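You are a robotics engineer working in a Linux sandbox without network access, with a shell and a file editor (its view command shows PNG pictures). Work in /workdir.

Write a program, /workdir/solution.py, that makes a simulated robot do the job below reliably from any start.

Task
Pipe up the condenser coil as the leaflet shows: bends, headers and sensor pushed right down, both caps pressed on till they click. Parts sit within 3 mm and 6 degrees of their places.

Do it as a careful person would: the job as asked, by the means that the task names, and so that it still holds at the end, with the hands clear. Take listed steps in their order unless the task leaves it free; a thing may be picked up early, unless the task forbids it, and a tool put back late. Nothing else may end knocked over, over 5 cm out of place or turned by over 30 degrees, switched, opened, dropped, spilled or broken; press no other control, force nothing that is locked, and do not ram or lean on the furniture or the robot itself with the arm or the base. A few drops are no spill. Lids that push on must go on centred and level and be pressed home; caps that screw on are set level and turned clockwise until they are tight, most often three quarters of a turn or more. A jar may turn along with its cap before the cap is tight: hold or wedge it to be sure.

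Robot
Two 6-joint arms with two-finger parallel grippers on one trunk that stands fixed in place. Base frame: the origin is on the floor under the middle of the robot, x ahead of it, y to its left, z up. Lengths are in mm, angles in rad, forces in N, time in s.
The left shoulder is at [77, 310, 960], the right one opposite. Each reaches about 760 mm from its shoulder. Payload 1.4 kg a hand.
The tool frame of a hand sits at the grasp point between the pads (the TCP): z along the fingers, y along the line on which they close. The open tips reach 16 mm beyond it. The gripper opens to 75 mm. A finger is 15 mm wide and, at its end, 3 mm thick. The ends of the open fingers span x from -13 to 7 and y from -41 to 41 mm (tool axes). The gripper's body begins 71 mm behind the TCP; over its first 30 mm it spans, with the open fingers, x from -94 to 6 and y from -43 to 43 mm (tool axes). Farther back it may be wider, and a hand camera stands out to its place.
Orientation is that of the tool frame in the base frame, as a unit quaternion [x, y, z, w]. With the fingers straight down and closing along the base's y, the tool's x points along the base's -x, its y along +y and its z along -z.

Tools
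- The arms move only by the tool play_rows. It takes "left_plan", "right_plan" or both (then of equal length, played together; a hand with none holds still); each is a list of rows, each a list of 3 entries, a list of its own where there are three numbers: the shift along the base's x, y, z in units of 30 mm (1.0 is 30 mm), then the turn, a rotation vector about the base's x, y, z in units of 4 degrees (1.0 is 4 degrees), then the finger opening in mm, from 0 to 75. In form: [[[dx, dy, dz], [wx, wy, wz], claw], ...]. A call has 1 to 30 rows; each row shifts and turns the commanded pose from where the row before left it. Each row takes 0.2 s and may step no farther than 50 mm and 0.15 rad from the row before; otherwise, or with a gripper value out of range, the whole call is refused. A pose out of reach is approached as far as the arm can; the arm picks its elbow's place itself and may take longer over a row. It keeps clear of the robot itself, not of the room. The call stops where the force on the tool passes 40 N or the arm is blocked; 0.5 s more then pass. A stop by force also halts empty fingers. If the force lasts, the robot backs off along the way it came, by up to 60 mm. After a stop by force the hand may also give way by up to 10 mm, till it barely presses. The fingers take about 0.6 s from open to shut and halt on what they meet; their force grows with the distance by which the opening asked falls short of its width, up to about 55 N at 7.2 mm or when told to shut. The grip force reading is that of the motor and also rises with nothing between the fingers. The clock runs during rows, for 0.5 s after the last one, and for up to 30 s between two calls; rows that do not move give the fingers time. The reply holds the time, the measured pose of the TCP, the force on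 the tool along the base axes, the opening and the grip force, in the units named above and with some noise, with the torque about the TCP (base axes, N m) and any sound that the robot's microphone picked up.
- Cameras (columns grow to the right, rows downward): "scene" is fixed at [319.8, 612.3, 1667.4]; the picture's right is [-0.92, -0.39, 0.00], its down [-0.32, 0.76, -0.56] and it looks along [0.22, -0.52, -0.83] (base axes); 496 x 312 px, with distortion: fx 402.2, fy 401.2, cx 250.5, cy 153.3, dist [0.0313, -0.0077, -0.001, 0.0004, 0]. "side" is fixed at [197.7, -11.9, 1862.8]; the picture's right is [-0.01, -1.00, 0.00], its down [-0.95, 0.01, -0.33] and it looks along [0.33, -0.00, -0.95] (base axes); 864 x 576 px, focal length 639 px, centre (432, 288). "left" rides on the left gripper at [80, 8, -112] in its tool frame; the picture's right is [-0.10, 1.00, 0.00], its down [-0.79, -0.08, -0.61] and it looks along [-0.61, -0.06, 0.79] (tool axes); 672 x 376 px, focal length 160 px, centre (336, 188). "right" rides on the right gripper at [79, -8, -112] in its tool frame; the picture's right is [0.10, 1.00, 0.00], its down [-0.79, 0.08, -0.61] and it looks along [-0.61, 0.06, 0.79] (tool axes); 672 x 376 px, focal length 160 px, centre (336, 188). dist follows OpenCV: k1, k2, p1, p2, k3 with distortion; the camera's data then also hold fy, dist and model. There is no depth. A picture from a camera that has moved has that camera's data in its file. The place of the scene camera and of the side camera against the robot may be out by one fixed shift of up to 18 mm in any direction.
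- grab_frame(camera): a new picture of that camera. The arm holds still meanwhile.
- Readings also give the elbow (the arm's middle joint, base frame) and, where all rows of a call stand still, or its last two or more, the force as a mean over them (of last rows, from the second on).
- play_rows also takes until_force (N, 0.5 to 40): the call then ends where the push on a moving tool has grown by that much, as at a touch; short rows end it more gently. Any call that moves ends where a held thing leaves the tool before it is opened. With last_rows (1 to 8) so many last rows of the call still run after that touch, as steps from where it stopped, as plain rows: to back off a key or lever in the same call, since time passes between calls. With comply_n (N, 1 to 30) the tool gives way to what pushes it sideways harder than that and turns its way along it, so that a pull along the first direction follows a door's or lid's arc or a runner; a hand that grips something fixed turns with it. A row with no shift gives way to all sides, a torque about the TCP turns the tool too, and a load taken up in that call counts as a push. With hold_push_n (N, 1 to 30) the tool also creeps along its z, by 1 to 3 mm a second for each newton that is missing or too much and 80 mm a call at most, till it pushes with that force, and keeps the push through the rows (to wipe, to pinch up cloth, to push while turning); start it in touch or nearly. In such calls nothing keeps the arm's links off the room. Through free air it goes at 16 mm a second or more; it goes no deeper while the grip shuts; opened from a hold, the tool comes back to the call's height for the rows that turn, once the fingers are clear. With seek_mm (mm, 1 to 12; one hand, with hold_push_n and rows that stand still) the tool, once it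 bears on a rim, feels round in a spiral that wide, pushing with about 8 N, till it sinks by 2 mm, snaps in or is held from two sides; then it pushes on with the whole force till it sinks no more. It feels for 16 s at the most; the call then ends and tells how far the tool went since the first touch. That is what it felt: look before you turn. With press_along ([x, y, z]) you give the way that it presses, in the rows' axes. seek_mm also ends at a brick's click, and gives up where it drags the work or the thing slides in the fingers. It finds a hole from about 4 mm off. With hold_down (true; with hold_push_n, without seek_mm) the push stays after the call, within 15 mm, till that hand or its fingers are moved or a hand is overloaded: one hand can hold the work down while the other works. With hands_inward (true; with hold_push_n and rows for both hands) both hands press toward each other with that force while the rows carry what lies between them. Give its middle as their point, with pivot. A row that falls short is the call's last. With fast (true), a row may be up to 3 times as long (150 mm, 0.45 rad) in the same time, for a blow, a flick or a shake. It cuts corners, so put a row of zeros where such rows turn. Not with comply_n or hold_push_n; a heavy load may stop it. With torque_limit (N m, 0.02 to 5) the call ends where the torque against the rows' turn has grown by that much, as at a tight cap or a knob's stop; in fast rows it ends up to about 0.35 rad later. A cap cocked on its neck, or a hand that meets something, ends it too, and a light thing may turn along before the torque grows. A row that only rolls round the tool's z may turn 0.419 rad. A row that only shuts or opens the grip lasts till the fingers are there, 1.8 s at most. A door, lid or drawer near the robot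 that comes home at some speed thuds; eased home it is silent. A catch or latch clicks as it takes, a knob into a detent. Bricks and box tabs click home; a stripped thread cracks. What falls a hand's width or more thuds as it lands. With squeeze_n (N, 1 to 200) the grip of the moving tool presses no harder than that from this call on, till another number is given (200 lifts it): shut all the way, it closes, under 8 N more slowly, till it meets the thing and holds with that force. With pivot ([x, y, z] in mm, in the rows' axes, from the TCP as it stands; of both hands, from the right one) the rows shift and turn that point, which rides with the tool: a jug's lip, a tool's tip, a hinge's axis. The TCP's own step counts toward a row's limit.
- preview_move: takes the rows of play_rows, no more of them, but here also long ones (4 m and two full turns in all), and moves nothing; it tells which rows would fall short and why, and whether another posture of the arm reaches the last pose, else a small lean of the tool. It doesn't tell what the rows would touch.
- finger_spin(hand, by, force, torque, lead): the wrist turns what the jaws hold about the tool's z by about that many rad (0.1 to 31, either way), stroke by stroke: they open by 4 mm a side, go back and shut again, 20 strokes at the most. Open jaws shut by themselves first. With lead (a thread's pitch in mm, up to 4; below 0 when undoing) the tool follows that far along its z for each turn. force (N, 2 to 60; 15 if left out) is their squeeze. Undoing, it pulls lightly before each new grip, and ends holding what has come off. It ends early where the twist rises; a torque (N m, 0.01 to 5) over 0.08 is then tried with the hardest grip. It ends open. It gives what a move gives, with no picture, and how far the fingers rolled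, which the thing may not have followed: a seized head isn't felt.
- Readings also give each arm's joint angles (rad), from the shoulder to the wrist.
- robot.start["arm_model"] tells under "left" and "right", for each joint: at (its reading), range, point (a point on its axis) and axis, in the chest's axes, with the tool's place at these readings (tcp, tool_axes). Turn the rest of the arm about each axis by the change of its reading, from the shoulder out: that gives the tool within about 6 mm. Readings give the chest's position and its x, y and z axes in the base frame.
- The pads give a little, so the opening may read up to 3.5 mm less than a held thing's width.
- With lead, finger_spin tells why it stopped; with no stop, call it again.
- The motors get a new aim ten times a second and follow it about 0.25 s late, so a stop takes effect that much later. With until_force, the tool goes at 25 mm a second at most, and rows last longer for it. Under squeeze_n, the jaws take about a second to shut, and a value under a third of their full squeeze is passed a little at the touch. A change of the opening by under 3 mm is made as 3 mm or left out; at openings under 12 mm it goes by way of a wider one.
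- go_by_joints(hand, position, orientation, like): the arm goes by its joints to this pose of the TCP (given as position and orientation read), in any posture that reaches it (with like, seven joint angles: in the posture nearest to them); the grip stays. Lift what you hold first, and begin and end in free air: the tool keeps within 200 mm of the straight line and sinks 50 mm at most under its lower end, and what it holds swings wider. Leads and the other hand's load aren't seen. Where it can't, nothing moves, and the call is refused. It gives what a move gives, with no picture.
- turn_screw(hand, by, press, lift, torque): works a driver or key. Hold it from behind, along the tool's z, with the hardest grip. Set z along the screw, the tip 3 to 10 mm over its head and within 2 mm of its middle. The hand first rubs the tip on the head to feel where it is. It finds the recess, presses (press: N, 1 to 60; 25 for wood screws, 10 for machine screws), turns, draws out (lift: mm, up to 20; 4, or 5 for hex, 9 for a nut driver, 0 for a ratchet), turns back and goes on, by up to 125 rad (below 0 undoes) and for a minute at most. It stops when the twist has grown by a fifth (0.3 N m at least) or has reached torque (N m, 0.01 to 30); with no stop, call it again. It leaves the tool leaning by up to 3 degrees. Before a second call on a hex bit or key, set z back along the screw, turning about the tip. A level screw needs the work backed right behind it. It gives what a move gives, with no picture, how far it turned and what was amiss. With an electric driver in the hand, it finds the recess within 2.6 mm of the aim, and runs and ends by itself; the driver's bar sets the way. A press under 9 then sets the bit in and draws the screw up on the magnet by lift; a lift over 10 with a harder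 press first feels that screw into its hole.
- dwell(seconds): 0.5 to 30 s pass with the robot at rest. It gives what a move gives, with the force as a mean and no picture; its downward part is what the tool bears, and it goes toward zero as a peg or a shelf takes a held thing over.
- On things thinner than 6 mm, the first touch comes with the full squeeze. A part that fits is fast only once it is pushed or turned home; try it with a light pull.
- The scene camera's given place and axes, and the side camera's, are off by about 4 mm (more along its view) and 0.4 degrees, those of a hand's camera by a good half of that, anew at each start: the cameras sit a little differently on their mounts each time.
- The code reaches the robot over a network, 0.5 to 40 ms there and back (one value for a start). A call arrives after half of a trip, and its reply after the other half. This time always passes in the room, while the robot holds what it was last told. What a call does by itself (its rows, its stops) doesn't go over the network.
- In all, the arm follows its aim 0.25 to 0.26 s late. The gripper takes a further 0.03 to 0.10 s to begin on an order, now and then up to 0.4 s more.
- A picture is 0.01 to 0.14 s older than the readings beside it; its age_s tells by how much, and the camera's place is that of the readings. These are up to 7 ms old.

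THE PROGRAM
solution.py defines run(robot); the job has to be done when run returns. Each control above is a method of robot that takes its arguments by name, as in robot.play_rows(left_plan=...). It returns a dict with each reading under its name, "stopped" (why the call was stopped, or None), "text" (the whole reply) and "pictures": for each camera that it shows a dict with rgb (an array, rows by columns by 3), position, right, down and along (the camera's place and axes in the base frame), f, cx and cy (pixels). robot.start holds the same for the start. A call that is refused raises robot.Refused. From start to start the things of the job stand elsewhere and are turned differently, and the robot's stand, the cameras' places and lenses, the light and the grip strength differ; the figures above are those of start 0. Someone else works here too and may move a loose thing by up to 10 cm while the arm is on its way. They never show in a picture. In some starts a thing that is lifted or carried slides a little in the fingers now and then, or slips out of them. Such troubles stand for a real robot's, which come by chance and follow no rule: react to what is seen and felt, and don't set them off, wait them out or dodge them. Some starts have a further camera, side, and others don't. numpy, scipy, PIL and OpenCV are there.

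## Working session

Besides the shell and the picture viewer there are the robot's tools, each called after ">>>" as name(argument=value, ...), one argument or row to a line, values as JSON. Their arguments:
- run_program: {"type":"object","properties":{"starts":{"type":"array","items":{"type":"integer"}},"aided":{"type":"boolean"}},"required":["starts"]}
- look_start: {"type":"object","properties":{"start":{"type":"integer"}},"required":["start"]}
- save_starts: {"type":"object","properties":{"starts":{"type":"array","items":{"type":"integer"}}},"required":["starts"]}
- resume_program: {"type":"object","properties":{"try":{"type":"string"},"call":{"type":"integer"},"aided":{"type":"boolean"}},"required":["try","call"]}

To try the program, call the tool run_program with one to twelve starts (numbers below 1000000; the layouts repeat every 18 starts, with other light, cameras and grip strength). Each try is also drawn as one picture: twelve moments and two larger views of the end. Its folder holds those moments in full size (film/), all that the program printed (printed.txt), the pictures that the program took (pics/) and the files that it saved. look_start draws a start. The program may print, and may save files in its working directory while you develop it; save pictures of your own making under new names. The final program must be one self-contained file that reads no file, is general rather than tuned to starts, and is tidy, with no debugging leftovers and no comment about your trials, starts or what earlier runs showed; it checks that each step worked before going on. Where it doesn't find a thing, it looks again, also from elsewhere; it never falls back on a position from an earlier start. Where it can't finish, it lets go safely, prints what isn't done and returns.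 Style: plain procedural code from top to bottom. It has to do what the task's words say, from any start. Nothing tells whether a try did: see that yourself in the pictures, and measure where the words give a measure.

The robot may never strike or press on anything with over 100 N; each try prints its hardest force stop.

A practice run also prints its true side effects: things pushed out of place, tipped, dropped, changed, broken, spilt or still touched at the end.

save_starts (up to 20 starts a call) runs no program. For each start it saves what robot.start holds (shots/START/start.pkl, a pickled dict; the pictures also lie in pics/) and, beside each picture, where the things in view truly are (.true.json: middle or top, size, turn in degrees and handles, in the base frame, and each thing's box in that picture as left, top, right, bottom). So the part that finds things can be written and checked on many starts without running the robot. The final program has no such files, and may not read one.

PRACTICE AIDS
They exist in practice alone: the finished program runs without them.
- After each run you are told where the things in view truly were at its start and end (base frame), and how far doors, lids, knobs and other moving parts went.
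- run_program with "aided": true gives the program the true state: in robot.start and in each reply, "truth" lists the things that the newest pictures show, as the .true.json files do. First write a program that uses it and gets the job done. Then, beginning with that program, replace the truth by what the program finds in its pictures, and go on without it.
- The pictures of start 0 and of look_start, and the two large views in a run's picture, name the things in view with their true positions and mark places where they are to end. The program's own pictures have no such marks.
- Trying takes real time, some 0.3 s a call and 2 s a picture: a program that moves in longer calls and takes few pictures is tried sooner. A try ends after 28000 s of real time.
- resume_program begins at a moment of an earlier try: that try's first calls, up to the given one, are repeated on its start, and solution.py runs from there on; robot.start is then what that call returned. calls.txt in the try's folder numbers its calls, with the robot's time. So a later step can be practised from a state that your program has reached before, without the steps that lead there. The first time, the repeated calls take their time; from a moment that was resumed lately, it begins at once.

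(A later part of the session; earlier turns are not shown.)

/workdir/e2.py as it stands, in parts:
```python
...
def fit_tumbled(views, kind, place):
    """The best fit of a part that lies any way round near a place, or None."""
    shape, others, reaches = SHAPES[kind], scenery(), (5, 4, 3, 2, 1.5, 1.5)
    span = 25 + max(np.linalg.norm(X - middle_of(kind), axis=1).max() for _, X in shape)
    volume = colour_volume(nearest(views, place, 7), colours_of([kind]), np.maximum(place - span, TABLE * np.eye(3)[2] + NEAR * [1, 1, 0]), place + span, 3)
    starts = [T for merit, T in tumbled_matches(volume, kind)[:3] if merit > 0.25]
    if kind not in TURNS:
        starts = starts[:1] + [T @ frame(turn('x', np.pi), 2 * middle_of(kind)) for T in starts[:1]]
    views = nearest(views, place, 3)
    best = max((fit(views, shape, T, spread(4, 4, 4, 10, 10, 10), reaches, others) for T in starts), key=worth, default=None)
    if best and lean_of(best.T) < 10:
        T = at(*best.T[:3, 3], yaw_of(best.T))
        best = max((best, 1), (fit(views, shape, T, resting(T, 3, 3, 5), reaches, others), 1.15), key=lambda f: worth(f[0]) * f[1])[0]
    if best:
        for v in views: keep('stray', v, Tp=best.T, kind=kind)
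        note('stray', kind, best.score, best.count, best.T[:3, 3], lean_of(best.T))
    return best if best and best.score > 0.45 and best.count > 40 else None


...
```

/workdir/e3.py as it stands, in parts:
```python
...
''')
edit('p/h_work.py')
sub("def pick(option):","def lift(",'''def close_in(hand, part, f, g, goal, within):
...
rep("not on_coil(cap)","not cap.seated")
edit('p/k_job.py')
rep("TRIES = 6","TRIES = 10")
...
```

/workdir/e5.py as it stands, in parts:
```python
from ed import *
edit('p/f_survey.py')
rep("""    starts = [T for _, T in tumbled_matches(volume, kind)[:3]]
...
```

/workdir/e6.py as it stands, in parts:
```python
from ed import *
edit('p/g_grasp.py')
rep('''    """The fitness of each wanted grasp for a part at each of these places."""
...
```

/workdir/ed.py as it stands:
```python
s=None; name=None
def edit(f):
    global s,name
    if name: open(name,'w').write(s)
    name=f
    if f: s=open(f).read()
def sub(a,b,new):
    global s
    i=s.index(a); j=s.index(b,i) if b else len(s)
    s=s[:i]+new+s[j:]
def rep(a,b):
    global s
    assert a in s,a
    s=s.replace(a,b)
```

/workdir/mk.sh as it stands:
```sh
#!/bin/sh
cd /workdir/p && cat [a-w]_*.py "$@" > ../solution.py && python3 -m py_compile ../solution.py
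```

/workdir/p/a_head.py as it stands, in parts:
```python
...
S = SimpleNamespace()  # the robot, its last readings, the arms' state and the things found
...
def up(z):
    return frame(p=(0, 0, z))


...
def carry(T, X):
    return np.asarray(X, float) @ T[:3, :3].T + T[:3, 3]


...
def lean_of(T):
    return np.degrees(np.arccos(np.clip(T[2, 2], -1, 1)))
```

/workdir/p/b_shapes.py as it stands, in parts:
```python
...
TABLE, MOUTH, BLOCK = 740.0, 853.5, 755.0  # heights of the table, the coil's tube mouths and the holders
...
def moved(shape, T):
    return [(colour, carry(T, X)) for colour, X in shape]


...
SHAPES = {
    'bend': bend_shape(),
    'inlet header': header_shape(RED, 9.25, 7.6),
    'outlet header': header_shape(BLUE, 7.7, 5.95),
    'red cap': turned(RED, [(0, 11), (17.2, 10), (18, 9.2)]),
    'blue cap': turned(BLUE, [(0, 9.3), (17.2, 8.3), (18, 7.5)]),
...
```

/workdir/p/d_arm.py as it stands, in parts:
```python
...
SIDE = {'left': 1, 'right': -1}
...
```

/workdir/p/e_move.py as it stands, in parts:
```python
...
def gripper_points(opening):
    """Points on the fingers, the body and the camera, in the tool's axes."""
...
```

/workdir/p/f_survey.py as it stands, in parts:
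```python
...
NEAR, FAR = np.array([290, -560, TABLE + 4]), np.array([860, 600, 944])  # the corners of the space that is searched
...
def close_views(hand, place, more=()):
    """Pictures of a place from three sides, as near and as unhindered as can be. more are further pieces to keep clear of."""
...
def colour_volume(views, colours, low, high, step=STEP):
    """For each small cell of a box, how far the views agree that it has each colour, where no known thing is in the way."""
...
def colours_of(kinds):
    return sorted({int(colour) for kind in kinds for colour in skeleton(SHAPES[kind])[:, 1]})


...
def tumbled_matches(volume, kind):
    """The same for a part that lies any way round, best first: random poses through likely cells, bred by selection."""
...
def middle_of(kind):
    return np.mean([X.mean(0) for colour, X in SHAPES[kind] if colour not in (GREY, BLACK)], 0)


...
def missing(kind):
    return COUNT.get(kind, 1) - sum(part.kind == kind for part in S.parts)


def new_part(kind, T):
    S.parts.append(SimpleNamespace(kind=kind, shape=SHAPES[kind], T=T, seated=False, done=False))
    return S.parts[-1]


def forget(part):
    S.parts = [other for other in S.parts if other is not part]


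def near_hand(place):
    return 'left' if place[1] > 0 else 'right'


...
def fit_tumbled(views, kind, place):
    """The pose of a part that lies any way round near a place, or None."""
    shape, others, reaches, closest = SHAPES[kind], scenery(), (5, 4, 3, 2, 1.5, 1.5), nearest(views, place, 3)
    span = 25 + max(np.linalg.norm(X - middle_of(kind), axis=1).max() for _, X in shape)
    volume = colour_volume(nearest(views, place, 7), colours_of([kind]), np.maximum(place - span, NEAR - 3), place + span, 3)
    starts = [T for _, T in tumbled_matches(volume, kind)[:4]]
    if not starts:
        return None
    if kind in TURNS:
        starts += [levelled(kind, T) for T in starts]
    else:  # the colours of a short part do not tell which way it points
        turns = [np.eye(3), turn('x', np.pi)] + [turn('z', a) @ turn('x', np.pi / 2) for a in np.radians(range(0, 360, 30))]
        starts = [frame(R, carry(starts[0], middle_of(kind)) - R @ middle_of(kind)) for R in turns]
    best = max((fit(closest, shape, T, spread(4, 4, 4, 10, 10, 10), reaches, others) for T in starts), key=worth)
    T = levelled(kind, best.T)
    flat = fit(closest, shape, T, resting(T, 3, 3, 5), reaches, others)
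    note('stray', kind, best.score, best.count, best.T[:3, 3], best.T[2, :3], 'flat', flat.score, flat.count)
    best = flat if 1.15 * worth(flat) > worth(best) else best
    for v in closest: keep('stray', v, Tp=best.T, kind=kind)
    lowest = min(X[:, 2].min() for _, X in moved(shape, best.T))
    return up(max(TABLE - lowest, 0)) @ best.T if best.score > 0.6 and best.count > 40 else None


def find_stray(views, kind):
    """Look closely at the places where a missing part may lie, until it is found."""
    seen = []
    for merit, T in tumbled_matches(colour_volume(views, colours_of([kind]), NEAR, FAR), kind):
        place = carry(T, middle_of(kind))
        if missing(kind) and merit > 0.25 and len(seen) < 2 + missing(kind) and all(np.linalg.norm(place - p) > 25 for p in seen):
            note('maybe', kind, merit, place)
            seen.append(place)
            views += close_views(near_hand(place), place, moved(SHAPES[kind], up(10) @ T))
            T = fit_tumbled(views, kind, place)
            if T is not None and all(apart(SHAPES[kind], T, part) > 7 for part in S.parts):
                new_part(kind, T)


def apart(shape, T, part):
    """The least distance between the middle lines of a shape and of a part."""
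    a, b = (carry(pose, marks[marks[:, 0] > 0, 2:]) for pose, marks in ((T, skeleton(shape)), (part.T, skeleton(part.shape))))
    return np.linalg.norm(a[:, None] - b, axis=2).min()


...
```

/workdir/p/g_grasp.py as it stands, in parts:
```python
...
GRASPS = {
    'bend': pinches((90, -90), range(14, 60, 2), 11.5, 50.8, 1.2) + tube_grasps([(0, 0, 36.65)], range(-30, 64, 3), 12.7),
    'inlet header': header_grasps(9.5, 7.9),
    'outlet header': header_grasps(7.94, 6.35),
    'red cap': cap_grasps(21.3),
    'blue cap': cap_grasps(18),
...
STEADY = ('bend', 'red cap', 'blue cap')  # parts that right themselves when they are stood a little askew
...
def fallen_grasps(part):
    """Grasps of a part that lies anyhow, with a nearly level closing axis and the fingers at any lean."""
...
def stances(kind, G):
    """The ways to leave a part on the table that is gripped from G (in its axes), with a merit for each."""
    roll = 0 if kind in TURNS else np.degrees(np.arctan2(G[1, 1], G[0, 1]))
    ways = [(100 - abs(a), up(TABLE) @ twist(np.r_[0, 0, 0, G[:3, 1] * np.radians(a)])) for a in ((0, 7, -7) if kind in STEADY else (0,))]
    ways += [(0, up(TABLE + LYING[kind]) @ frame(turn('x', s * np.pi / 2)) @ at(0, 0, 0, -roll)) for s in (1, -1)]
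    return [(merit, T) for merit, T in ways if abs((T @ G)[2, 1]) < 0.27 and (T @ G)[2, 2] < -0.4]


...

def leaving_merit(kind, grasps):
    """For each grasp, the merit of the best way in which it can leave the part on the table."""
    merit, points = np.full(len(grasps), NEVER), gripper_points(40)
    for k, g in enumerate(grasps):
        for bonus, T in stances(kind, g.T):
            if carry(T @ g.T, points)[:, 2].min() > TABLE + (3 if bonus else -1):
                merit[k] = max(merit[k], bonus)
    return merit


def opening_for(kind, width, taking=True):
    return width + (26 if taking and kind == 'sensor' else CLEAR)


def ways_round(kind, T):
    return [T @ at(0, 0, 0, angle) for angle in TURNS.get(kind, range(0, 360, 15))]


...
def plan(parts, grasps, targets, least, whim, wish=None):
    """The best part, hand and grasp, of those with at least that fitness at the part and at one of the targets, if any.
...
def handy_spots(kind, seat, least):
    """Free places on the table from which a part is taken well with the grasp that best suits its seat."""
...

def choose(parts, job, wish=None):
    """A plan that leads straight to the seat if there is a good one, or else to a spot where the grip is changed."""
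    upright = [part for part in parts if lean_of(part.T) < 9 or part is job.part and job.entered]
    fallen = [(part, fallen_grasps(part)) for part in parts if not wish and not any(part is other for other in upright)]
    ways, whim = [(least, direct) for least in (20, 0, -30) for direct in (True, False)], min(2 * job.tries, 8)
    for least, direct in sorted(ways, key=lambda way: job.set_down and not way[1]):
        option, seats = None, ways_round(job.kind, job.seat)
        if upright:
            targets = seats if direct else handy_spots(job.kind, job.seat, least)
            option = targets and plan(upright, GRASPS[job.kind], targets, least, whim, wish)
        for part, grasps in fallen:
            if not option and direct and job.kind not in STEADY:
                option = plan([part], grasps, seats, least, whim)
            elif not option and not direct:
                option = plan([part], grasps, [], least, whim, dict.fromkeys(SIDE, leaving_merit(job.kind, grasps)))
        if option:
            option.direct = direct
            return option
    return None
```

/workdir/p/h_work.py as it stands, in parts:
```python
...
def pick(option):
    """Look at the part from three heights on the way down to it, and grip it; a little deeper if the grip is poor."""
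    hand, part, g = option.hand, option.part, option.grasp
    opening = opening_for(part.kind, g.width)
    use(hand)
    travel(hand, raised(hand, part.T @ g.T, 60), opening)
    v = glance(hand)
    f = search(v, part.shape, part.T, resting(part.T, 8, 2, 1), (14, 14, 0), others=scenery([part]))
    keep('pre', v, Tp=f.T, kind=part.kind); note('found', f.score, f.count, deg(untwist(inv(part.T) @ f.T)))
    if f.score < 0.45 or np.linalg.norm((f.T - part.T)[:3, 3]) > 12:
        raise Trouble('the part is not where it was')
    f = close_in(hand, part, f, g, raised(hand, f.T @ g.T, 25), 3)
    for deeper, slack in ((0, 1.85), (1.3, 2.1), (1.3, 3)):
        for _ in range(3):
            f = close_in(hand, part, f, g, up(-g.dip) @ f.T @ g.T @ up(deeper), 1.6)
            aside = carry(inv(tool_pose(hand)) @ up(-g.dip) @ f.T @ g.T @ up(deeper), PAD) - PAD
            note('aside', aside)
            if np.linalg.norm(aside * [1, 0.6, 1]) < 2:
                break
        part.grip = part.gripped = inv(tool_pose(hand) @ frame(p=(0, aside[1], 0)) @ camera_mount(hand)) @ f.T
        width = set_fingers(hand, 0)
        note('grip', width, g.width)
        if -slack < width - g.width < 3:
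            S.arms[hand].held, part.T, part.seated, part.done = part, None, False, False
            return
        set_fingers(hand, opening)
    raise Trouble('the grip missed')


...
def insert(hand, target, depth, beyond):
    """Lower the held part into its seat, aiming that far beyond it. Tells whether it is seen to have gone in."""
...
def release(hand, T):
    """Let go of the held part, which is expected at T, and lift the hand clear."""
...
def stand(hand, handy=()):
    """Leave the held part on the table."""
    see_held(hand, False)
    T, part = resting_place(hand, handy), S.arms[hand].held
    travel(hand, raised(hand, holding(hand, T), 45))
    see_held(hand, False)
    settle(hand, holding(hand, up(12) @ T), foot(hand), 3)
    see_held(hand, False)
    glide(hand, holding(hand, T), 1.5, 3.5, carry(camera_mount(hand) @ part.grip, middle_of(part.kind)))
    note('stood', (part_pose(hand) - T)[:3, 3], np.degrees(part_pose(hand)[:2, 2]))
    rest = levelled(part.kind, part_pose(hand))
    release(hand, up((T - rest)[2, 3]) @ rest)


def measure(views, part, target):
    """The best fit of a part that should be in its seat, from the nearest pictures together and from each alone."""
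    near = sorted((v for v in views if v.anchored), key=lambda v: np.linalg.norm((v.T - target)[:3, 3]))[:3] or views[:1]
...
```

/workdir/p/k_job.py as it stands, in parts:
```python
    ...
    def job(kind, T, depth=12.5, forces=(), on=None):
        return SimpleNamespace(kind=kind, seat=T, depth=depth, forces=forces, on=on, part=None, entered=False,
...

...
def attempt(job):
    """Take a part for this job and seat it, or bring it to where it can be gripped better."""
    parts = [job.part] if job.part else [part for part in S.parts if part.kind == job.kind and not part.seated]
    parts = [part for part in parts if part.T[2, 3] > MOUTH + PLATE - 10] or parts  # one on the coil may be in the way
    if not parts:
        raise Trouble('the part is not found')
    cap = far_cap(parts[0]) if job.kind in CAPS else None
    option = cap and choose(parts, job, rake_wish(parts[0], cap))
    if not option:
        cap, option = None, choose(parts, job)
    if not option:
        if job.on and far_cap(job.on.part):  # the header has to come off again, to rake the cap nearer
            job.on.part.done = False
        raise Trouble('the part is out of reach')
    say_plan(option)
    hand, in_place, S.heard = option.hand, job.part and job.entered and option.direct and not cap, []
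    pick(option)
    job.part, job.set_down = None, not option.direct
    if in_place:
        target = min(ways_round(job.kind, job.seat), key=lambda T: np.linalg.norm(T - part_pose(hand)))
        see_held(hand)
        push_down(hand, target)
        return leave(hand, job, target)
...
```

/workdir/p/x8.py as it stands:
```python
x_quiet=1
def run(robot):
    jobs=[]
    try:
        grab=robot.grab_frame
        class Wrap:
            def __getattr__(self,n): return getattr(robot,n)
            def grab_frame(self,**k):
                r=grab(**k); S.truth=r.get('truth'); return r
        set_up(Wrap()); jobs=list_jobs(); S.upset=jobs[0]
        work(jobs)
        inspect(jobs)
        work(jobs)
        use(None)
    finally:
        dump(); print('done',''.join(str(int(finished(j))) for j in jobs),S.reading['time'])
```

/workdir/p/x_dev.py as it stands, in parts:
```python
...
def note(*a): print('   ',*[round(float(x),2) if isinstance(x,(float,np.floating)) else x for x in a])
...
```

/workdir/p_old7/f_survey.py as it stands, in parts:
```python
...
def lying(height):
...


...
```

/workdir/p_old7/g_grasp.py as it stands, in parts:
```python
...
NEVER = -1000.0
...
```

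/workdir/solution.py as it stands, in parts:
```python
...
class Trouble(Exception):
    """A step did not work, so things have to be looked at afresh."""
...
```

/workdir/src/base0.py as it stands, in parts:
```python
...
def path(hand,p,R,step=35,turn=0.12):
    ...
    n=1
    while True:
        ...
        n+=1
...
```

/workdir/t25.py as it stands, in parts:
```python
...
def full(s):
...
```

```bash
cd /workdir; cp -r p p_old8; cat > /tmp/e.py <<'EOF'
import sys; sys.path.insert(0,'/workdir')
from ed import *
edit('p/h_work.py')
rep("if -slack < width - g.width < 3:","if -slack < width - g.width < 1:")
rep("""    release(hand, up((T - rest)[2, 3]) @ rest)
""","""    release(hand, up((T - rest)[2, 3]) @ rest)
    if lean_of(rest) > 9:  # a part that is laid down turns or rolls as it is let go
        forget(part)
        look_into([], part.kind, rest)
""")
edit('p/f_survey.py')
rep('''    """The pose of a part that lies any way round near a place, or None."""''','''    """The best fit of a part that lies any way round near a place, or None."""''')
rep("""    lowest = min(X[:, 2].min() for _, X in moved(shape, best.T))
    return up(max(TABLE - lowest, 0)) @ best.T if best.score > 0.6 and best.count > 40 else None
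""","""    best.T = up(max(TABLE - min(X[:, 2].min() for _, X in moved(shape, best.T)), 0)) @ best.T
    return best


def look_into(views, kind, T):
    \"\"\"Look closely at where a part may lie, and keep it if it fits well. Returns it in a list if it fits poorly.\"\"\"
    place = carry(T, middle_of(kind))
    views += close_views(near_hand(place), place, moved(SHAPES[kind], up(10) @ T))
    f = fit_tumbled(views, kind, place)
    if f and f.score > 0.5 and f.count > 40 and all(apart(SHAPES[kind], f.T, other) > 7 for other in S.parts):
        part = new_part(kind, f.T)
        if f.score < 0.62:
            forget(part)
            return [part]
    return []
""")
sub('def find_stray','def apart','''def find_stray(views, kind):
    """Look into the places where a missing part may lie, until it is found. Returns the doubtful finds."""
    seen, doubtful = [], []
    for merit, T in tumbled_matches(colour_volume(views, colours_of([kind]), NEAR, FAR), kind):
        place = carry(T, middle_of(kind))
        if missing(kind) and merit > 0.25 and len(seen) < 2 + missing(kind) and all(np.linalg.norm(place - p) > 25 for p in seen):
            note('maybe', kind, merit, place)
            seen.append(place)
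            doubtful += look_into(views, kind, T)
    return doubtful


''')
rep("        find_stray(views, kind)\n","        doubtful = find_stray(views, kind) + doubtful\n")
edit('p/g_grasp.py')
sub('def leaving_merit','def opening_for','''def leaving_merit(kind, grasps, lying):
    """For each grasp, the merit of the best way in which it can leave the part on the table, upright or else lying."""
    merit, points = np.full(len(grasps), NEVER), gripper_points(40)
    for k, g in enumerate(grasps):
        for bonus, T in stances(kind, g.T):
            if (bonus or lying) and carry(T @ g.T, points)[:, 2].min() > TABLE + (3 if bonus else -1):
                merit[k] = max(merit[k], bonus)
    return merit


''')
sub('def choose',None,'''def choose(parts, job, wish=None):
    """A plan that leads straight to the seat if there is a good one, or else to a spot where the grip is changed."""
    upright = [part for part in parts if lean_of(part.T) < 9 or part is job.part and job.entered]
    fallen = [(part, fallen_grasps(part)) for part in parts if not wish and not any(part is other for other in upright)]
    levels, whim, seats = (20, 0, -30), min(2 * job.tries, 8), ways_round(job.kind, job.seat)
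    ways = sorted(((least, aim) for least in levels for aim in ('seat', 'stand')), key=lambda way: job.set_down and way[1] != 'seat')
    for least, aim in ways + [(least, 'lay') for least in levels]:
        option = None
        if upright and aim != 'lay':
            targets = seats if aim == 'seat' else handy_spots(job.kind, job.seat, least)
            option = targets and plan(upright, GRASPS[job.kind], targets, least, whim, wish)
        for part, grasps in fallen:
            if not option and aim == 'seat' and job.kind not in STEADY:
                option = plan([part], grasps, seats, least, whim)
            elif not option and aim != 'seat':
                option = plan([part], grasps, [], least, whim, dict.fromkeys(SIDE, leaving_merit(job.kind, grasps, aim == 'lay')))
        if option:
            option.direct = aim == 'seat'
            return option
    return None


''')
edit('p/k_job.py')
rep("""    if not parts:
        raise""","""    if not parts:
        job.tries += 3
        raise""")
rep("""            job.on.part.done = False
        raise""","""            job.on.part.done = False
        job.tries += 3
        raise""")
edit(None)
EOF
python3 /tmp/e.py; ./mk.sh x_dev.py x8.py; cat t45.py; cat t17.py; ls runs | tail -20; free -m
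```

```text
# offline survey on the last full set of survey views of a run
from lg import *
import resource
def print(*a,**k): builtins.print(*a,**k)
def keep(tag,v,**k): KEPT.append((v,k))
import lg; lg.keep=keep; lg.print=print
ims=[]
for arg in sys.argv[1:]:
    d,n=arg.split(':'); L=load(d); sets=[]; last=None
    for e in L:
        if e['tag']=='s':
            if last!='s' or len(sets[-1])>=20: sets.append([])
            sets[-1].append(e)
        last=e['tag']
    E=sets[int(n)]; print('==',d,[len(s) for s in sets],E[0]['time'])
    S.coil=E[0]['coil']; S.parts=[]; S.fixtures=[]; S.random=np.random.default_rng(0); KEPT=[]
    for k,T in E[0]['parts']:
        if T is not None and T[2,3]>820: new_part(k,T).seated=True
    V=[e['v'] for e in E]; t=time.time(); find_upright(V); print('upright %.0fs'%(time.time()-t),[(k,missing(k)) for k in SHAPES if missing(k)])
    tr=[a for e in E for a in e['truth'] or [] if a['tilt']>5]
    print({(a['name'],tuple(a['centre']),a['tilt']) for a in tr})
    for kind in filter(missing,SHAPES):
        t=time.time(); M=tumbled_matches(colour_volume(V,colours_of([kind]),NEAR,FAR),kind); print(kind,'%.0fs'%(time.time()-t),[(round(m,2),carry(T,middle_of(kind)).round().tolist()) for m,T in M[:5]])
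        for m,T in M[:missing(kind)]:
            t=time.time(); KEPT=[]; T=fit_tumbled(V,kind,carry(T,middle_of(kind))); print('  %.0fs'%(time.time()-t))
            ims+=[partview(dict(v=v,Tp=k['Tp'],parts=[],coil=S.coil),kind,240 if 'header' in kind else 130,(300,240),False) for v,k in KEPT]
print(resource.getrusage(0).ru_maxrss/1000)
if ims: mont(ims[:18],6,'v/a.png')
from t25 import *
import lg
lg.print=lambda *a,**k: builtins.print(*a,**k)
print=builtins.print; FARS={0:'blue cap',3:'blue cap',5:'red cap blue cap',7:'red cap',12:'blue cap',14:'red cap blue cap'}
for s in map(int,sys.argv[1:]):
    jobs=full(s); S.reading['time']=0
    print('==',s,S.coil[:2,3]); t0=time.time()
    for j in jobs:
      for k in range(3):
        parts=[p for p in S.parts if p.kind==j.kind and not p.done]; t=time.time()
        o=None if j.on and j.kind in FARS.get(s,'') else choose(parts,j)
        if not o: j.kind in FARS.get(s,'') or print('NO PLAN',j.kind); parts[0].T=j.seat; parts[0].done=parts[0].seated=True; break
        pts=gripper_points(opening_for(o.part.kind,o.grasp.width))
        T=o.part.T@o.grasp.T; target=o.targets[fitness(o.hand,np.array(o.targets)@o.grasp.T,relief([o.part]),pts).argmax()]; U=target@o.grasp.T
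        m=margin(o.hand,np.array([T,U])); g=clearance(relief(taking=[o.part]),np.array([T,U]),pts)
        if k or not o.direct or m.min()<10 or g.min()<2 or in_sight(relief(taking=[o.part]),T[None],PAD)[0]<.6 or ('header' in j.kind and o.grasp.blur>10): print(k,'%.0fs'%(time.time()-t),round(o.grasp.blur),end=' '); say_plan(o)
        o.part.T=target; o.part.done=o.part.seated=o.direct; j.set_down=not o.direct
        if o.direct: break
    print('   %.0fs'%(time.time()-t0))
026_start111
026_start113
026_start118
026_start128
026_start139
027_start200
027_start201
027_start202
027_start203
027_start204
027_start205
027_start206
027_start207
027_start208
027_start209
027_start210
027_start211
028_start217
028_start224
028_start226
               total        used        free      shared  buff/cache   available
Mem:            3984         366        3324          13         531        3618
Swap:              0           0           0
```

```bash
cd /workdir; cat > /tmp/e.py <<'EOF'
import sys; sys.path.insert(0,'/workdir')
from ed import *
edit('p/h_work.py')
rep("""        look_into([], part.kind, rest)
""","""        look_into([], part.kind, rest)
        if missing(part.kind):
            raise Trouble('the part is not seen where it was left')
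""")
edit(None)
EOF
python3 /tmp/e.py; ./mk.sh x_dev.py x8.py; timeout 550 python3 t17.py 6 7; python3 -m pyflakes solution.py 2>&1 | head
```

```text
== 6 [664.   1.]
0 3s 0 PLAN 0s VIA inlet header left 89 [752. 279. 745.] lean 0 tilt 72 cant 0 15.8 margin [20. 25.] gap [ 4. 12.] sight 1.0
1 0s 0 PLAN 0s  inlet header left 102 [400. 240. 740.] lean 0 tilt 60 cant 0 15.8 margin [30. 30.] gap [ 4. 12.] sight 1.0
   11s
== 7 [631.  58.]
0 2s 0 PLAN 0s VIA bend left 80 [ 507. -137.  745.] lean 0 tilt 46 cant 0 50.8 margin [24. 48.] gap [2. 8.] sight 1.0
1 0s 0 PLAN 0s  bend left 98 [430. 240. 740.] lean 0 tilt 39 cant 0 12.7 margin [60. 29.] gap [4. 6.] sight 1.0
0 3s 0 PLAN 0s VIA outlet header right 96 [ 742. -208.  745.] lean 0 tilt 60 cant 0 12.7 margin [26. 45.] gap [ 6. 12.] sight 1.0
1 1s 0 PLAN 0s  outlet header left 109 [430. 210. 740.] lean 0 tilt 44 cant 0 12.7 margin [47. 30.] gap [ 6. 12.] sight 1.0
   15s
python3.13: No module named pyflakes
```

>>> run_program(
  starts=[216,218,219,221,222,223,228,230],
  aided=true,
)

```text
start 216: the program ran to its end; ended at 1584 s after 522 calls; force stops 0; side effects: none; picture: runs/029_start216/film.png
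truly, at the start (base frame, mm): copper coil bend middle [491.0, 237.0, 761.0], turned -173.0 degrees; copper coil bend middle [496.0, 159.0, 766.0], turned -7.0 degrees; copper coil bend middle [491.0, 118.0, 766.0], turned -7.0 degrees; copper coil bend middle [486.0, 76.0, 766.0], turned -7.0 degrees; copper coil bend middle [481.0, 34.0, 766.0], turned -7.0 degrees; copper coil bend middle [475.0, -7.0, 766.0], turned -7.0 degrees; copper coil bend middle [470.0, -49.0, 766.0], turned -7.0 degrees; copper coil bend middle [465.0, -91.0, 766.0], turned -7.0 degrees; copper coil bend middle [460.0, -132.0, 766.0], turned -7.0 degrees; copper coil bend middle [455.0, -174.0, 766.0], turned -7.0 degrees; inlet header middle [676.0, 309.0, 793.0], turned 4.0 degrees; outlet header middle [655.0, -204.0, 793.0], turned 0.0 degrees; yellow coil sensor middle [515.0, -306.0, 767.0], turned -168.0 degrees; red header cap middle [538.0, 388.0, 749.0], turned -148.0 degrees; blue header cap middle [776.0, -257.0, 749.0], turned -102.0 degrees
truly, at the end (base frame, mm): copper coil bend middle [688.0, 136.0, 862.0], turned -90.0 degrees; copper coil bend middle [655.0, 116.0, 862.0], turned 90.0 degrees; copper coil bend middle [622.0, 136.0, 862.0], turned 90.0 degrees; copper coil bend middle [639.0, 183.0, 862.0], turned -30.0 degrees; copper coil bend middle [672.0, -83.0, 862.0], turned 30.0 degrees; copper coil bend middle [672.0, 69.0, 862.0], turned 30.0 degrees; copper coil bend middle [639.0, 31.0, 862.0], turned -29.0 degrees; copper coil bend middle [622.0, -16.0, 862.0], turned -90.0 degrees; copper coil bend middle [655.0, -35.0, 862.0], turned -90.0 degrees; copper coil bend middle [688.0, -17.0, 862.0], turned -90.0 degrees; inlet header middle [688.0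, 117.0, 889.0], turned 90.0 degrees; outlet header middle [622.0, 3.0, 889.0], turned 90.0 degrees; yellow coil sensor middle [685.0, -117.0, 862.0], turned -138.0 degrees; red header cap middle [688.0, 117.0, 931.0], turned -163.0 degrees; blue header cap middle [622.0, 3.0, 931.0], turned -75.0 degrees; sensor holder block middle [620.0, -295.0, 747.0], turned -90.0 degrees
done 111111111111111 1584.2

start 218: the program ran to its end; ended at 1502 s after 504 calls; force stops 0; side effects: none; picture: runs/029_start218/film.png
truly, at the start (base frame, mm): copper coil bend middle [467.0, 172.0, 766.0], turned 3.0 degrees; copper coil bend middle [469.0, 130.0, 766.0], turned 3.0 degrees; copper coil bend middle [471.0, 88.0, 766.0], turned 3.0 degrees; copper coil bend middle [473.0, 46.0, 766.0], turned 3.0 degrees; copper coil bend middle [475.0, 4.0, 766.0], turned 3.0 degrees; copper coil bend middle [477.0, -38.0, 766.0], turned 3.0 degrees; copper coil bend middle [479.0, -80.0, 766.0], turned 3.0 degrees; copper coil bend middle [482.0, -122.0, 766.0], turned 3.0 degrees; copper coil bend middle [484.0, -164.0, 766.0], turned 3.0 degrees; copper coil bend middle [486.0, -206.0, 766.0], turned 3.0 degrees; inlet header middle [666.0, 281.0, 793.0], turned 3.0 degrees; outlet header middle [682.0, -258.0, 793.0], turned 0.0 degrees; yellow coil sensor middle [540.0, -254.0, 767.0], turned -176.0 degrees; red header cap middle [705.0, 344.0, 749.0], turned -115.0 degrees; blue header cap middle [666.0, -418.0, 749.0], turned 157.0 degrees
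truly, at the end (base frame, mm): copper coil bend middle [688.0, 85.0, 862.0], turned 90.0 degrees; copper coil bend middle [655.0, 67.0, 862.0], turned 90.0 degrees; copper coil bend middle [622.0, 85.0, 862.0], turned 90.0 degrees; copper coil bend middle [638.0, 133.0, 862.0], turned -29.0 degrees; copper coil bend middle [639.0, -19.0, 862.0], turned -30.0 degrees; copper coil bend middle [622.0, -67.0, 862.0], turned -90.0 degrees; copper coil bend middle [655.0, -86.0, 862.0], turned -90.0 degrees; copper coil bend middle [688.0, -67.0, 862.0], turned 90.0 degrees; copper coil bend middle [672.0, 19.0, 862.0], turned 31.0 degrees; copper coil bend middle [672.0, -133.0, 862.0], turned 31.0 degrees; inlet header middle [688.0, 67.0, 889.0], turned -90.0 degrees; outlet header middle [622.0, -48.0, 889.0], turned 90.0 degrees; yellow coil sensor middle [685.0, -167.0, 862.0], turned -131.0 degrees; red header cap middle [688.0, 67.0, 931.0], turned -115.0 degrees; blue header cap middle [622.0, -48.0, 931.0], turned 174.0 degrees; sensor holder block middle [620.0, -345.0, 747.0], turned -90.0 degrees
done 111111111111111 1502.2

start 219: the program ran to its end; ended at 4637 s after 1846 calls; force stops 0; side effects: none; picture: runs/029_start219/film.png
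truly, at the start (base frame, mm): copper coil bend middle [482.0, 182.0, 761.0], turned 100.0 degrees; copper coil bend middle [482.0, 87.0, 766.0], turned 3.0 degrees; copper coil bend middle [485.0, 46.0, 766.0], turned 3.0 degrees; copper coil bend middle [487.0, 4.0, 766.0], turned 3.0 degrees; copper coil bend middle [490.0, -38.0, 766.0], turned 3.0 degrees; copper coil bend middle [492.0, -80.0, 766.0], turned 3.0 degrees; copper coil bend middle [495.0, -122.0, 766.0], turned 3.0 degrees; copper coil bend middle [497.0, -164.0, 766.0], turned 3.0 degrees; copper coil bend middle [500.0, -206.0, 766.0], turned 3.0 degrees; copper coil bend middle [502.0, -248.0, 766.0], turned 3.0 degrees; inlet header middle [708.0, 255.0, 793.0], turned -20.0 degrees; outlet header middle [683.0, -265.0, 793.0], turned 9.0 degrees; yellow coil sensor middle [486.0, -394.0, 767.0], turned -92.0 degrees; red header cap middle [561.0, 242.0, 749.0], turned -120.0 degrees; blue header cap middle [765.0, -412.0, 749.0], turned -10.0 degrees; bend holder block middle [491.0, -59.0, 747.0], turned -87.0 degrees
truly, at the end (base frame, mm): copper coil bend middle [688.0, 86.0, 862.0], turned -90.0 degrees; copper coil bend middle [650.0, 44.0, 841.0], turned 121.0 degrees; copper coil bend middle [485.0, 46.0, 766.0], turned 3.0 degrees; copper coil bend middle [487.0, 4.0, 766.0], turned 3.0 degrees; copper coil bend middle [490.0, -38.0, 766.0], turned 3.0 degrees; copper coil bend middle [492.0, -80.0, 766.0], turned 3.0 degrees; copper coil bend middle [495.0, -122.0, 766.0], turned 3.0 degrees; copper coil bend middle [688.0, -66.0, 862.0], turned -90.0 degrees; copper coil bend middle [500.0, -206.0, 766.0], turned 3.0 degrees; copper coil bend middle [502.0, -248.0, 766.0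], turned 3.0 degrees; inlet header middle [688.0, 67.0, 889.0], turned -90.0 degrees; outlet header middle [622.0, -48.0, 889.0], turned 90.0 degrees; yellow coil sensor middle [685.0, -167.0, 862.0], turned -62.0 degrees; red header cap middle [561.0, 242.0, 749.0], turned -120.0 degrees; blue header cap middle [622.0, -48.0, 931.0], turned -25.0 degrees; sensor holder block middle [620.0, -345.0, 747.0], turned -90.0 degrees
bend: a move was stopped 388.9 ['heard: thud']
bend: the part is out of reach 548.4 ['heard: thud']
bend: the part is out of reach 697.6 ['heard: thud']
bend: the part is out of reach 840.6 ['heard: thud']
bend: the part is out of reach 980.8 ['heard: thud']
bend: the part is out of reach 1123.8 ['heard: thud']
bend: the part is out of reach 1265.0 ['heard: thud']
bend: the part is out of reach 1406.3 ['heard: thud']
bend: the part is out of reach 1552.2 ['heard: thud']
bend: the part is out of reach 1693.3 ['heard: thud']
bend: the part is out of reach 1830.1 ['heard: thud']
bend: the part is out of reach 1967.8 ['heard: thud']
bend: the part is out of reach 2101.0 ['heard: thud']
bend: the part is out of reach 2240.1 ['heard: thud']
bend: the part is out of reach 2376.4 ['heard: thud']
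bend: the part is out of reach 2514.7 ['heard: thud']
bend: the part is out of reach 2638.3 ['heard: thud']
bend: the part is out of reach 2765.1 ['heard: thud']
bend: the part is out of reach 2894.7 ['heard: thud']
bend: the part is out of reach 3024.7 ['heard: thud']
bend: the part is out of reach 3167.4 ['heard: thud']
bend: the part is out of reach 3317.5 ['heard: thud']
bend: the part is out of reach 3455.1 ['heard: thud']
bend: the part is out of reach 3601.4 ['heard: thud']
bend: the part is out of reach 3745.6 ['heard: thud']
red cap: the part is out of reach 4056.5 []
red cap: the part is out of reach 4172.3 []
red cap: the part is out of reach 4290.9 []
done 110000000011011 4637.2

start 221: the program ran to its end; ended at 1689 s after 559 calls; force stops 0; side effects: none; picture: runs/029_start221/film.png
truly, at the start (base frame, mm): copper coil bend middle [471.0, 221.0, 766.0], turned 2.0 degrees; copper coil bend middle [473.0, 179.0, 766.0], turned 2.0 degrees; copper coil bend middle [475.0, 137.0, 766.0], turned 2.0 degrees; copper coil bend middle [476.0, 95.0, 766.0], turned 2.0 degrees; copper coil bend middle [478.0, 54.0, 766.0], turned 2.0 degrees; copper coil bend middle [480.0, 12.0, 766.0], turned 2.0 degrees; copper coil bend middle [482.0, -30.0, 766.0], turned 2.0 degrees; copper coil bend middle [484.0, -72.0, 766.0], turned 2.0 degrees; copper coil bend middle [485.0, -114.0, 766.0], turned 2.0 degrees; copper coil bend middle [487.0, -156.0, 766.0], turned 2.0 degrees; inlet header middle [611.0, 305.0, 793.0], turned 12.0 degrees; outlet header middle [614.0, -259.0, 793.0], turned 2.0 degrees; yellow coil sensor middle [456.0, -242.0, 767.0], turned 98.0 degrees; red header cap middle [782.0, 357.0, 749.0], turned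 95.0 degrees; blue header cap middle [770.0, -311.0, 749.0], turned -45.0 degrees
truly, at the end (base frame, mm): copper coil bend middle [639.0, -19.0, 862.0], turned -30.0 degrees; copper coil bend middle [655.0, 67.0, 862.0], turned -90.0 degrees; copper coil bend middle [688.0, 85.0, 862.0], turned 90.0 degrees; copper coil bend middle [622.0, 86.0, 862.0], turned 90.0 degrees; copper coil bend middle [671.0, -134.0, 862.0], turned 30.0 degrees; copper coil bend middle [638.0, 133.0, 862.0], turned -30.0 degrees; copper coil bend middle [672.0, 19.0, 862.0], turned 30.0 degrees; copper coil bend middle [622.0, -67.0, 862.0], turned -91.0 degrees; copper coil bend middle [655.0, -86.0, 862.0], turned -90.0 degrees; copper coil bend middle [688.0, -67.0, 862.0], turned -90.0 degrees; inlet header middle [688.0, 67.0, 889.0], turned -90.0 degrees; outlet header middle [622.0, -48.0, 889.0], turned 90.0 degrees; yellow coil sensor middle [685.0, -167.0, 862.0], turned 127.0 degrees; red header cap middle [688.0, 67.0, 931.0], turned 78.0 degrees; blue header cap middle [622.0, -48.0, 931.0], turned -57.0 degrees; header holder block middle [604.0, 303.0, 747.0], turned -78.0 degrees
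done 111111111111111 1689.1

start 222: the program ran to its end; ended at 1511 s after 511 calls; force stops 0; side effects: none; picture: runs/029_start222/film.png
truly, at the start (base frame, mm): copper coil bend middle [485.0, 240.0, 766.0], turned 1.0 degrees; copper coil bend middle [486.0, 198.0, 766.0], turned 1.0 degrees; copper coil bend middle [487.0, 156.0, 766.0], turned 1.0 degrees; copper coil bend middle [488.0, 114.0, 766.0], turned 1.0 degrees; copper coil bend middle [489.0, 72.0, 766.0], turned 1.0 degrees; copper coil bend middle [490.0, 30.0, 766.0], turned 1.0 degrees; copper coil bend middle [491.0, -12.0, 766.0], turned 1.0 degrees; copper coil bend middle [492.0, -54.0, 766.0], turned 1.0 degrees; copper coil bend middle [493.0, -96.0, 766.0], turned 1.0 degrees; copper coil bend middle [397.0, -116.0, 761.0], turned 67.0 degrees; inlet header middle [752.0, 279.0, 793.0], turned -6.0 degrees; outlet header middle [665.0, -255.0, 793.0], turned -1.0 degrees; yellow coil sensor middle [475.0, -292.0, 767.0], turned -11.0 degrees; red header cap middle [754.0, 376.0, 749.0], turned 63.0 degrees; blue header cap middle [671.0, -309.0, 749.0], turned -77.0 degrees; bend holder block middle [489.0, 51.0, 747.0], turned -89.0 degrees
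truly, at the end (base frame, mm): copper coil bend middle [655.0, 67.0, 862.0], turned 90.0 degrees; copper coil bend middle [622.0, 85.0, 862.0], turned 90.0 degrees; copper coil bend middle [638.0, 134.0, 862.0], turned -30.0 degrees; copper coil bend middle [639.0, -19.0, 862.0], turned -30.0 degrees; copper coil bend middle [671.0, -133.0, 862.0], turned 30.0 degrees; copper coil bend middle [671.0, 19.0, 862.0], turned 30.0 degrees; copper coil bend middle [622.0, -67.0, 862.0], turned -90.0 degrees; copper coil bend middle [655.0, -85.0, 862.0], turned -90.0 degrees; copper coil bend middle [688.0, -66.0, 862.0], turned -90.0 degrees; copper coil bend middle [688.0, 86.0, 862.0], turned 89.0 degrees; inlet header middle [688.0, 67.0, 889.0], turned -90.0 degrees; outlet header middle [622.0, -48.0, 889.0], turned 90.0 degrees; yellow coil sensor middle [685.0, -167.0, 862.0], turned 19.0 degrees; red header cap middle [688.0, 67.0, 931.0], turned 32.0 degrees; blue header cap middle [622.0, -48.0, 931.0], turned -59.0 degrees; sensor holder block middle [620.0, -345.0, 747.0], turned -90.0 degrees
inlet header: the grip does not suit the seat 850.4 []
done 111111111111111 1510.7

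start 223: the program ran to its end; ended at 2208 s after 791 calls; force stops 5, the hardest at 50 N; side effects: none; picture: runs/029_start223/film.png
truly, at the start (base frame, mm): copper coil bend middle [483.0, 156.0, 766.0], turned 5.0 degrees; copper coil bend middle [487.0, 114.0, 766.0], turned 5.0 degrees; copper coil bend middle [490.0, 72.0, 766.0], turned 5.0 degrees; copper coil bend middle [494.0, 30.0, 766.0], turned 5.0 degrees; copper coil bend middle [497.0, -12.0, 766.0], turned 5.0 degrees; copper coil bend middle [501.0, -53.0, 766.0], turned 5.0 degrees; copper coil bend middle [504.0, -95.0, 766.0], turned 5.0 degrees; copper coil bend middle [507.0, -137.0, 766.0], turned 5.0 degrees; copper coil bend middle [511.0, -179.0, 766.0], turned 5.0 degrees; copper coil bend middle [514.0, -221.0, 766.0], turned 5.0 degrees; inlet header middle [599.0, 346.0, 793.0], turned 24.0 degrees; outlet header middle [742.0, -208.0, 793.0], turned -4.0 degrees; yellow coil sensor middle [555.0, -335.0, 767.0], turned 177.0 degrees; red header cap middle [780.0, 398.0, 749.0], turned -163.0 degrees; blue header cap middle [741.0, -276.0, 749.0], turned -52.0 degrees; bend holder block middle [499.0, -32.0, 747.0], turned -85.0 degrees
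truly, at the end (base frame, mm): copper coil bend middle [688.0, 136.0, 862.0], turned 90.0 degrees; copper coil bend middle [655.0, 117.0, 862.0], turned 90.0 degrees; copper coil bend middle [622.0, 136.0, 862.0], turned 90.0 degrees; copper coil bend middle [671.0, -84.0, 862.0], turned 29.0 degrees; copper coil bend middle [638.0, 31.0, 862.0], turned -30.0 degrees; copper coil bend middle [638.0, 183.0, 862.0], turned -30.0 degrees; copper coil bend middle [671.0, 69.0, 862.0], turned 30.0 degrees; copper coil bend middle [622.0, -17.0, 862.0], turned -90.0 degrees; copper coil bend middle [655.0, -36.0, 862.0], turned 90.0 degrees; copper coil bend middle [688.0, -16.0, 862.0], turned -90.0 degrees; inlet header middle [688.0, 117.0, 889.0], turned -90.0 degrees; outlet header middle [741.0, -208.0, 793.0], turned -4.0 degrees; yellow coil sensor middle [685.0, -117.0, 862.0], turned -140.0 degrees; red header cap middle [688.0, 117.0, 931.0], turned -162.0 degrees; blue header cap middle [741.0, -276.0, 749.0], turned -52.0 degrees; header holder block middle [594.0, 345.0, 747.0], turned -67.0 degrees
outlet header: the arm is held up 1162.4 []
outlet header: the arm is held up 1246.7 []
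outlet header: the arm is held up 1333.1 []
outlet header: the arm is held up 1418.0 []
outlet header: a pose is out of reach 1509.2 []
outlet header: the arm is held up 1599.0 []
outlet header: the part is not where it was 1677.2 []
outlet header: the part is not where it was 1751.7 []
outlet header: the part is not where it was 1831.0 []
outlet header: the part is not where it was 1906.7 []
done 111111111110101 2207.9

start 228: the program ran to its end; ended at 1441 s after 490 calls; force stops 0; side effects: none; picture: runs/029_start228/film.png
truly, at the start (base frame, mm): copper coil bend middle [357.0, 200.0, 761.0], turned -110.0 degrees; copper coil bend middle [475.0, 197.0, 766.0], turned 0.0 degrees; copper coil bend middle [475.0, 155.0, 766.0], turned 0.0 degrees; copper coil bend middle [475.0, 113.0, 766.0], turned 0.0 degrees; copper coil bend middle [475.0, 71.0, 766.0], turned 0.0 degrees; copper coil bend middle [475.0, 29.0, 766.0], turned 0.0 degrees; copper coil bend middle [475.0, -13.0, 766.0], turned 0.0 degrees; copper coil bend middle [475.0, -55.0, 766.0], turned 0.0 degrees; copper coil bend middle [475.0, -97.0, 766.0], turned 0.0 degrees; copper coil bend middle [475.0, -248.0, 761.0], turned -28.0 degrees; inlet header middle [644.0, 346.0, 793.0], turned -26.0 degrees; outlet header middle [637.0, -224.0, 793.0], turned -2.0 degrees; yellow coil sensor middle [640.0, -319.0, 767.0], turned 88.0 degrees; red header cap middle [506.0, 346.0, 749.0], turned 167.0 degrees; blue header cap middle [787.0, -323.0, 749.0], turned 49.0 degrees
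truly, at the end (base frame, mm): copper coil bend middle [638.0, 136.0, 862.0], turned -90.0 degrees; copper coil bend middle [605.0, 116.0, 862.0], turned 90.0 degrees; copper coil bend middle [572.0, 136.0, 862.0], turned 90.0 degrees; copper coil bend middle [621.0, -84.0, 862.0], turned -150.0 degrees; copper coil bend middle [589.0, 184.0, 862.0], turned -30.0 degrees; copper coil bend middle [588.0, 31.0, 862.0], turned -30.0 degrees; copper coil bend middle [622.0, 69.0, 862.0], turned 30.0 degrees; copper coil bend middle [572.0, -17.0, 862.0], turned -90.0 degrees; copper coil bend middle [605.0, -36.0, 862.0], turned -90.0 degrees; copper coil bend middle [638.0, -17.0, 862.0], turned -90.0 degrees; inlet header middle [638.0, 117.0, 889.0], turned -90.0 degrees; outlet header middle [572.0, 3.0, 889.0], turned -90.0 degrees; yellow coil sensor middle [635.0, -117.0, 862.0], turned 115.0 degrees; red header cap middle [637.0, 117.0, 931.0], turned 151.0 degrees; blue header cap middle [572.0, 3.0, 931.0], turned 12.0 degrees; sensor holder block middle [570.0, -295.0, 747.0], turned -90.0 degrees
done 111111111111111 1441.0

start 230: the program ran to its end; ended at 6123 s after 2386 calls; force stops 0; side effects: none; picture: runs/029_start230/film.png
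truly, at the start (base frame, mm): copper coil bend middle [491.0, 319.0, 766.0], turned -2.0 degrees; copper coil bend middle [489.0, 277.0, 766.0], turned -2.0 degrees; copper coil bend middle [488.0, 235.0, 766.0], turned -2.0 degrees; copper coil bend middle [486.0, 193.0, 766.0], turned -2.0 degrees; copper coil bend middle [484.0, 151.0, 766.0], turned -2.0 degrees; copper coil bend middle [482.0, 110.0, 766.0], turned -2.0 degrees; copper coil bend middle [481.0, 68.0, 766.0], turned -2.0 degrees; copper coil bend middle [479.0, 26.0, 766.0], turned -2.0 degrees; copper coil bend middle [477.0, -16.0, 766.0], turned -2.0 degrees; copper coil bend middle [472.0, -112.0, 761.0], turned 176.0 degrees; inlet header middle [678.0, 357.0, 793.0], turned 7.0 degrees; outlet header middle [679.0, -170.0, 793.0], turned -6.0 degrees; yellow coil sensor middle [477.0, -313.0, 767.0], turned -86.0 degrees; red header cap middle [797.0, 432.0, 749.0], turned 105.0 degrees; blue header cap middle [786.0, -268.0, 749.0], turned -160.0 degrees; bend holder block middle [483.0, 131.0, 747.0], turned -92.0 degrees
truly, at the end (base frame, mm): copper coil bend middle [688.0, 186.0, 862.0], turned 91.0 degrees; copper coil bend middle [489.0, 277.0, 766.0], turned -2.0 degrees; copper coil bend middle [488.0, 235.0, 766.0], turned -2.0 degrees; copper coil bend middle [486.0, 193.0, 766.0], turned -2.0 degrees; copper coil bend middle [484.0, 151.0, 766.0], turned -2.0 degrees; copper coil bend middle [482.0, 109.0, 766.0], turned -2.0 degrees; copper coil bend middle [481.0, 67.0, 766.0], turned -2.0 degrees; copper coil bend middle [672.0, -33.0, 862.0], turned 29.0 degrees; copper coil bend middle [622.0, 33.0, 862.0], turned -89.0 degrees; copper coil bend middle [655.0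, 14.0, 862.0], turned 90.0 degrees; inlet header middle [688.0, 166.0, 889.0], turned 90.0 degrees; outlet header middle [622.0, 53.0, 889.0], turned 90.0 degrees; yellow coil sensor middle [685.0, -67.0, 862.0], turned -61.0 degrees; red header cap middle [688.0, 166.0, 931.0], turned 69.0 degrees; blue header cap middle [622.0, 53.0, 931.0], turned -142.0 degrees; bend holder block middle [483.0, 130.0, 747.0], turned -92.0 degrees
bend: the arm is held up 155.3 []
bend: the arm is held up 241.9 []
bend: the arm is held up 326.8 []
bend: the arm is held up 417.7 []
bend: the arm is held up 506.7 []
bend: the arm is held up 595.4 []
bend: the arm is held up 683.6 []
bend: the arm is held up 770.9 []
bend: the arm is held up 858.4 []
bend: the arm is held up 941.9 []
bend: the arm is held up 1030.4 []
bend: the arm is held up 1117.4 []
bend: the arm is held up 1202.8 []
bend: the arm is held up 1289.8 []
bend: the arm is held up 1374.6 []
bend: the arm is held up 1456.7 []
bend: the arm is held up 1542.7 []
bend: the arm is held up 1626.7 []
bend: the arm is held up 1715.1 []
bend: the arm is held up 1802.4 []
bend: the arm is held up 1959.6 []
bend: the arm is held up 2044.4 []
bend: the arm is held up 2125.7 []
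bend: the arm is held up 2206.9 []
bend: the arm is held up 2291.6 []
bend: the arm is held up 2376.8 []
bend: the arm is held up 2459.1 []
bend: the arm is held up 2541.2 []
bend: the arm is held up 2623.5 []
bend: the arm is held up 2707.6 []
bend: the arm is held up 2869.5 []
bend: the arm is held up 2947.8 []
bend: the arm is held up 3024.4 []
bend: the arm is held up 3104.6 []
bend: the arm is held up 3183.6 []
bend: the arm is held up 3264.0 []
bend: the arm is held up 3342.0 []
bend: the arm is held up 3422.7 []
bend: the arm is held up 3503.8 []
bend: the arm is held up 3584.4 []
bend: the arm is held up 3671.3 []
bend: the arm is held up 3759.3 []
bend: the arm is held up 3840.8 []
bend: the arm is held up 3925.0 []
bend: the arm is held up 4007.8 []
bend: the arm is held up 4092.6 []
bend: the arm is held up 4176.6 []
bend: the arm is held up 4260.4 []
bend: the arm is held up 4345.5 []
bend: the arm is held up 4424.1 []
bend: the arm is held up 4498.9 []
bend: the arm is held up 4572.9 []
bend: the arm is held up 4646.4 []
bend: the arm is held up 4720.4 []
bend: the arm is held up 4794.6 []
bend: the arm is held up 4871.5 []
bend: the arm is held up 4948.9 []
bend: the arm is held up 5028.8 []
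bend: the arm is held up 5108.1 []
bend: the arm is held up 5187.3 []
inlet header: the arm is held up 5342.4 []
done 100101000111111 6123.2
```

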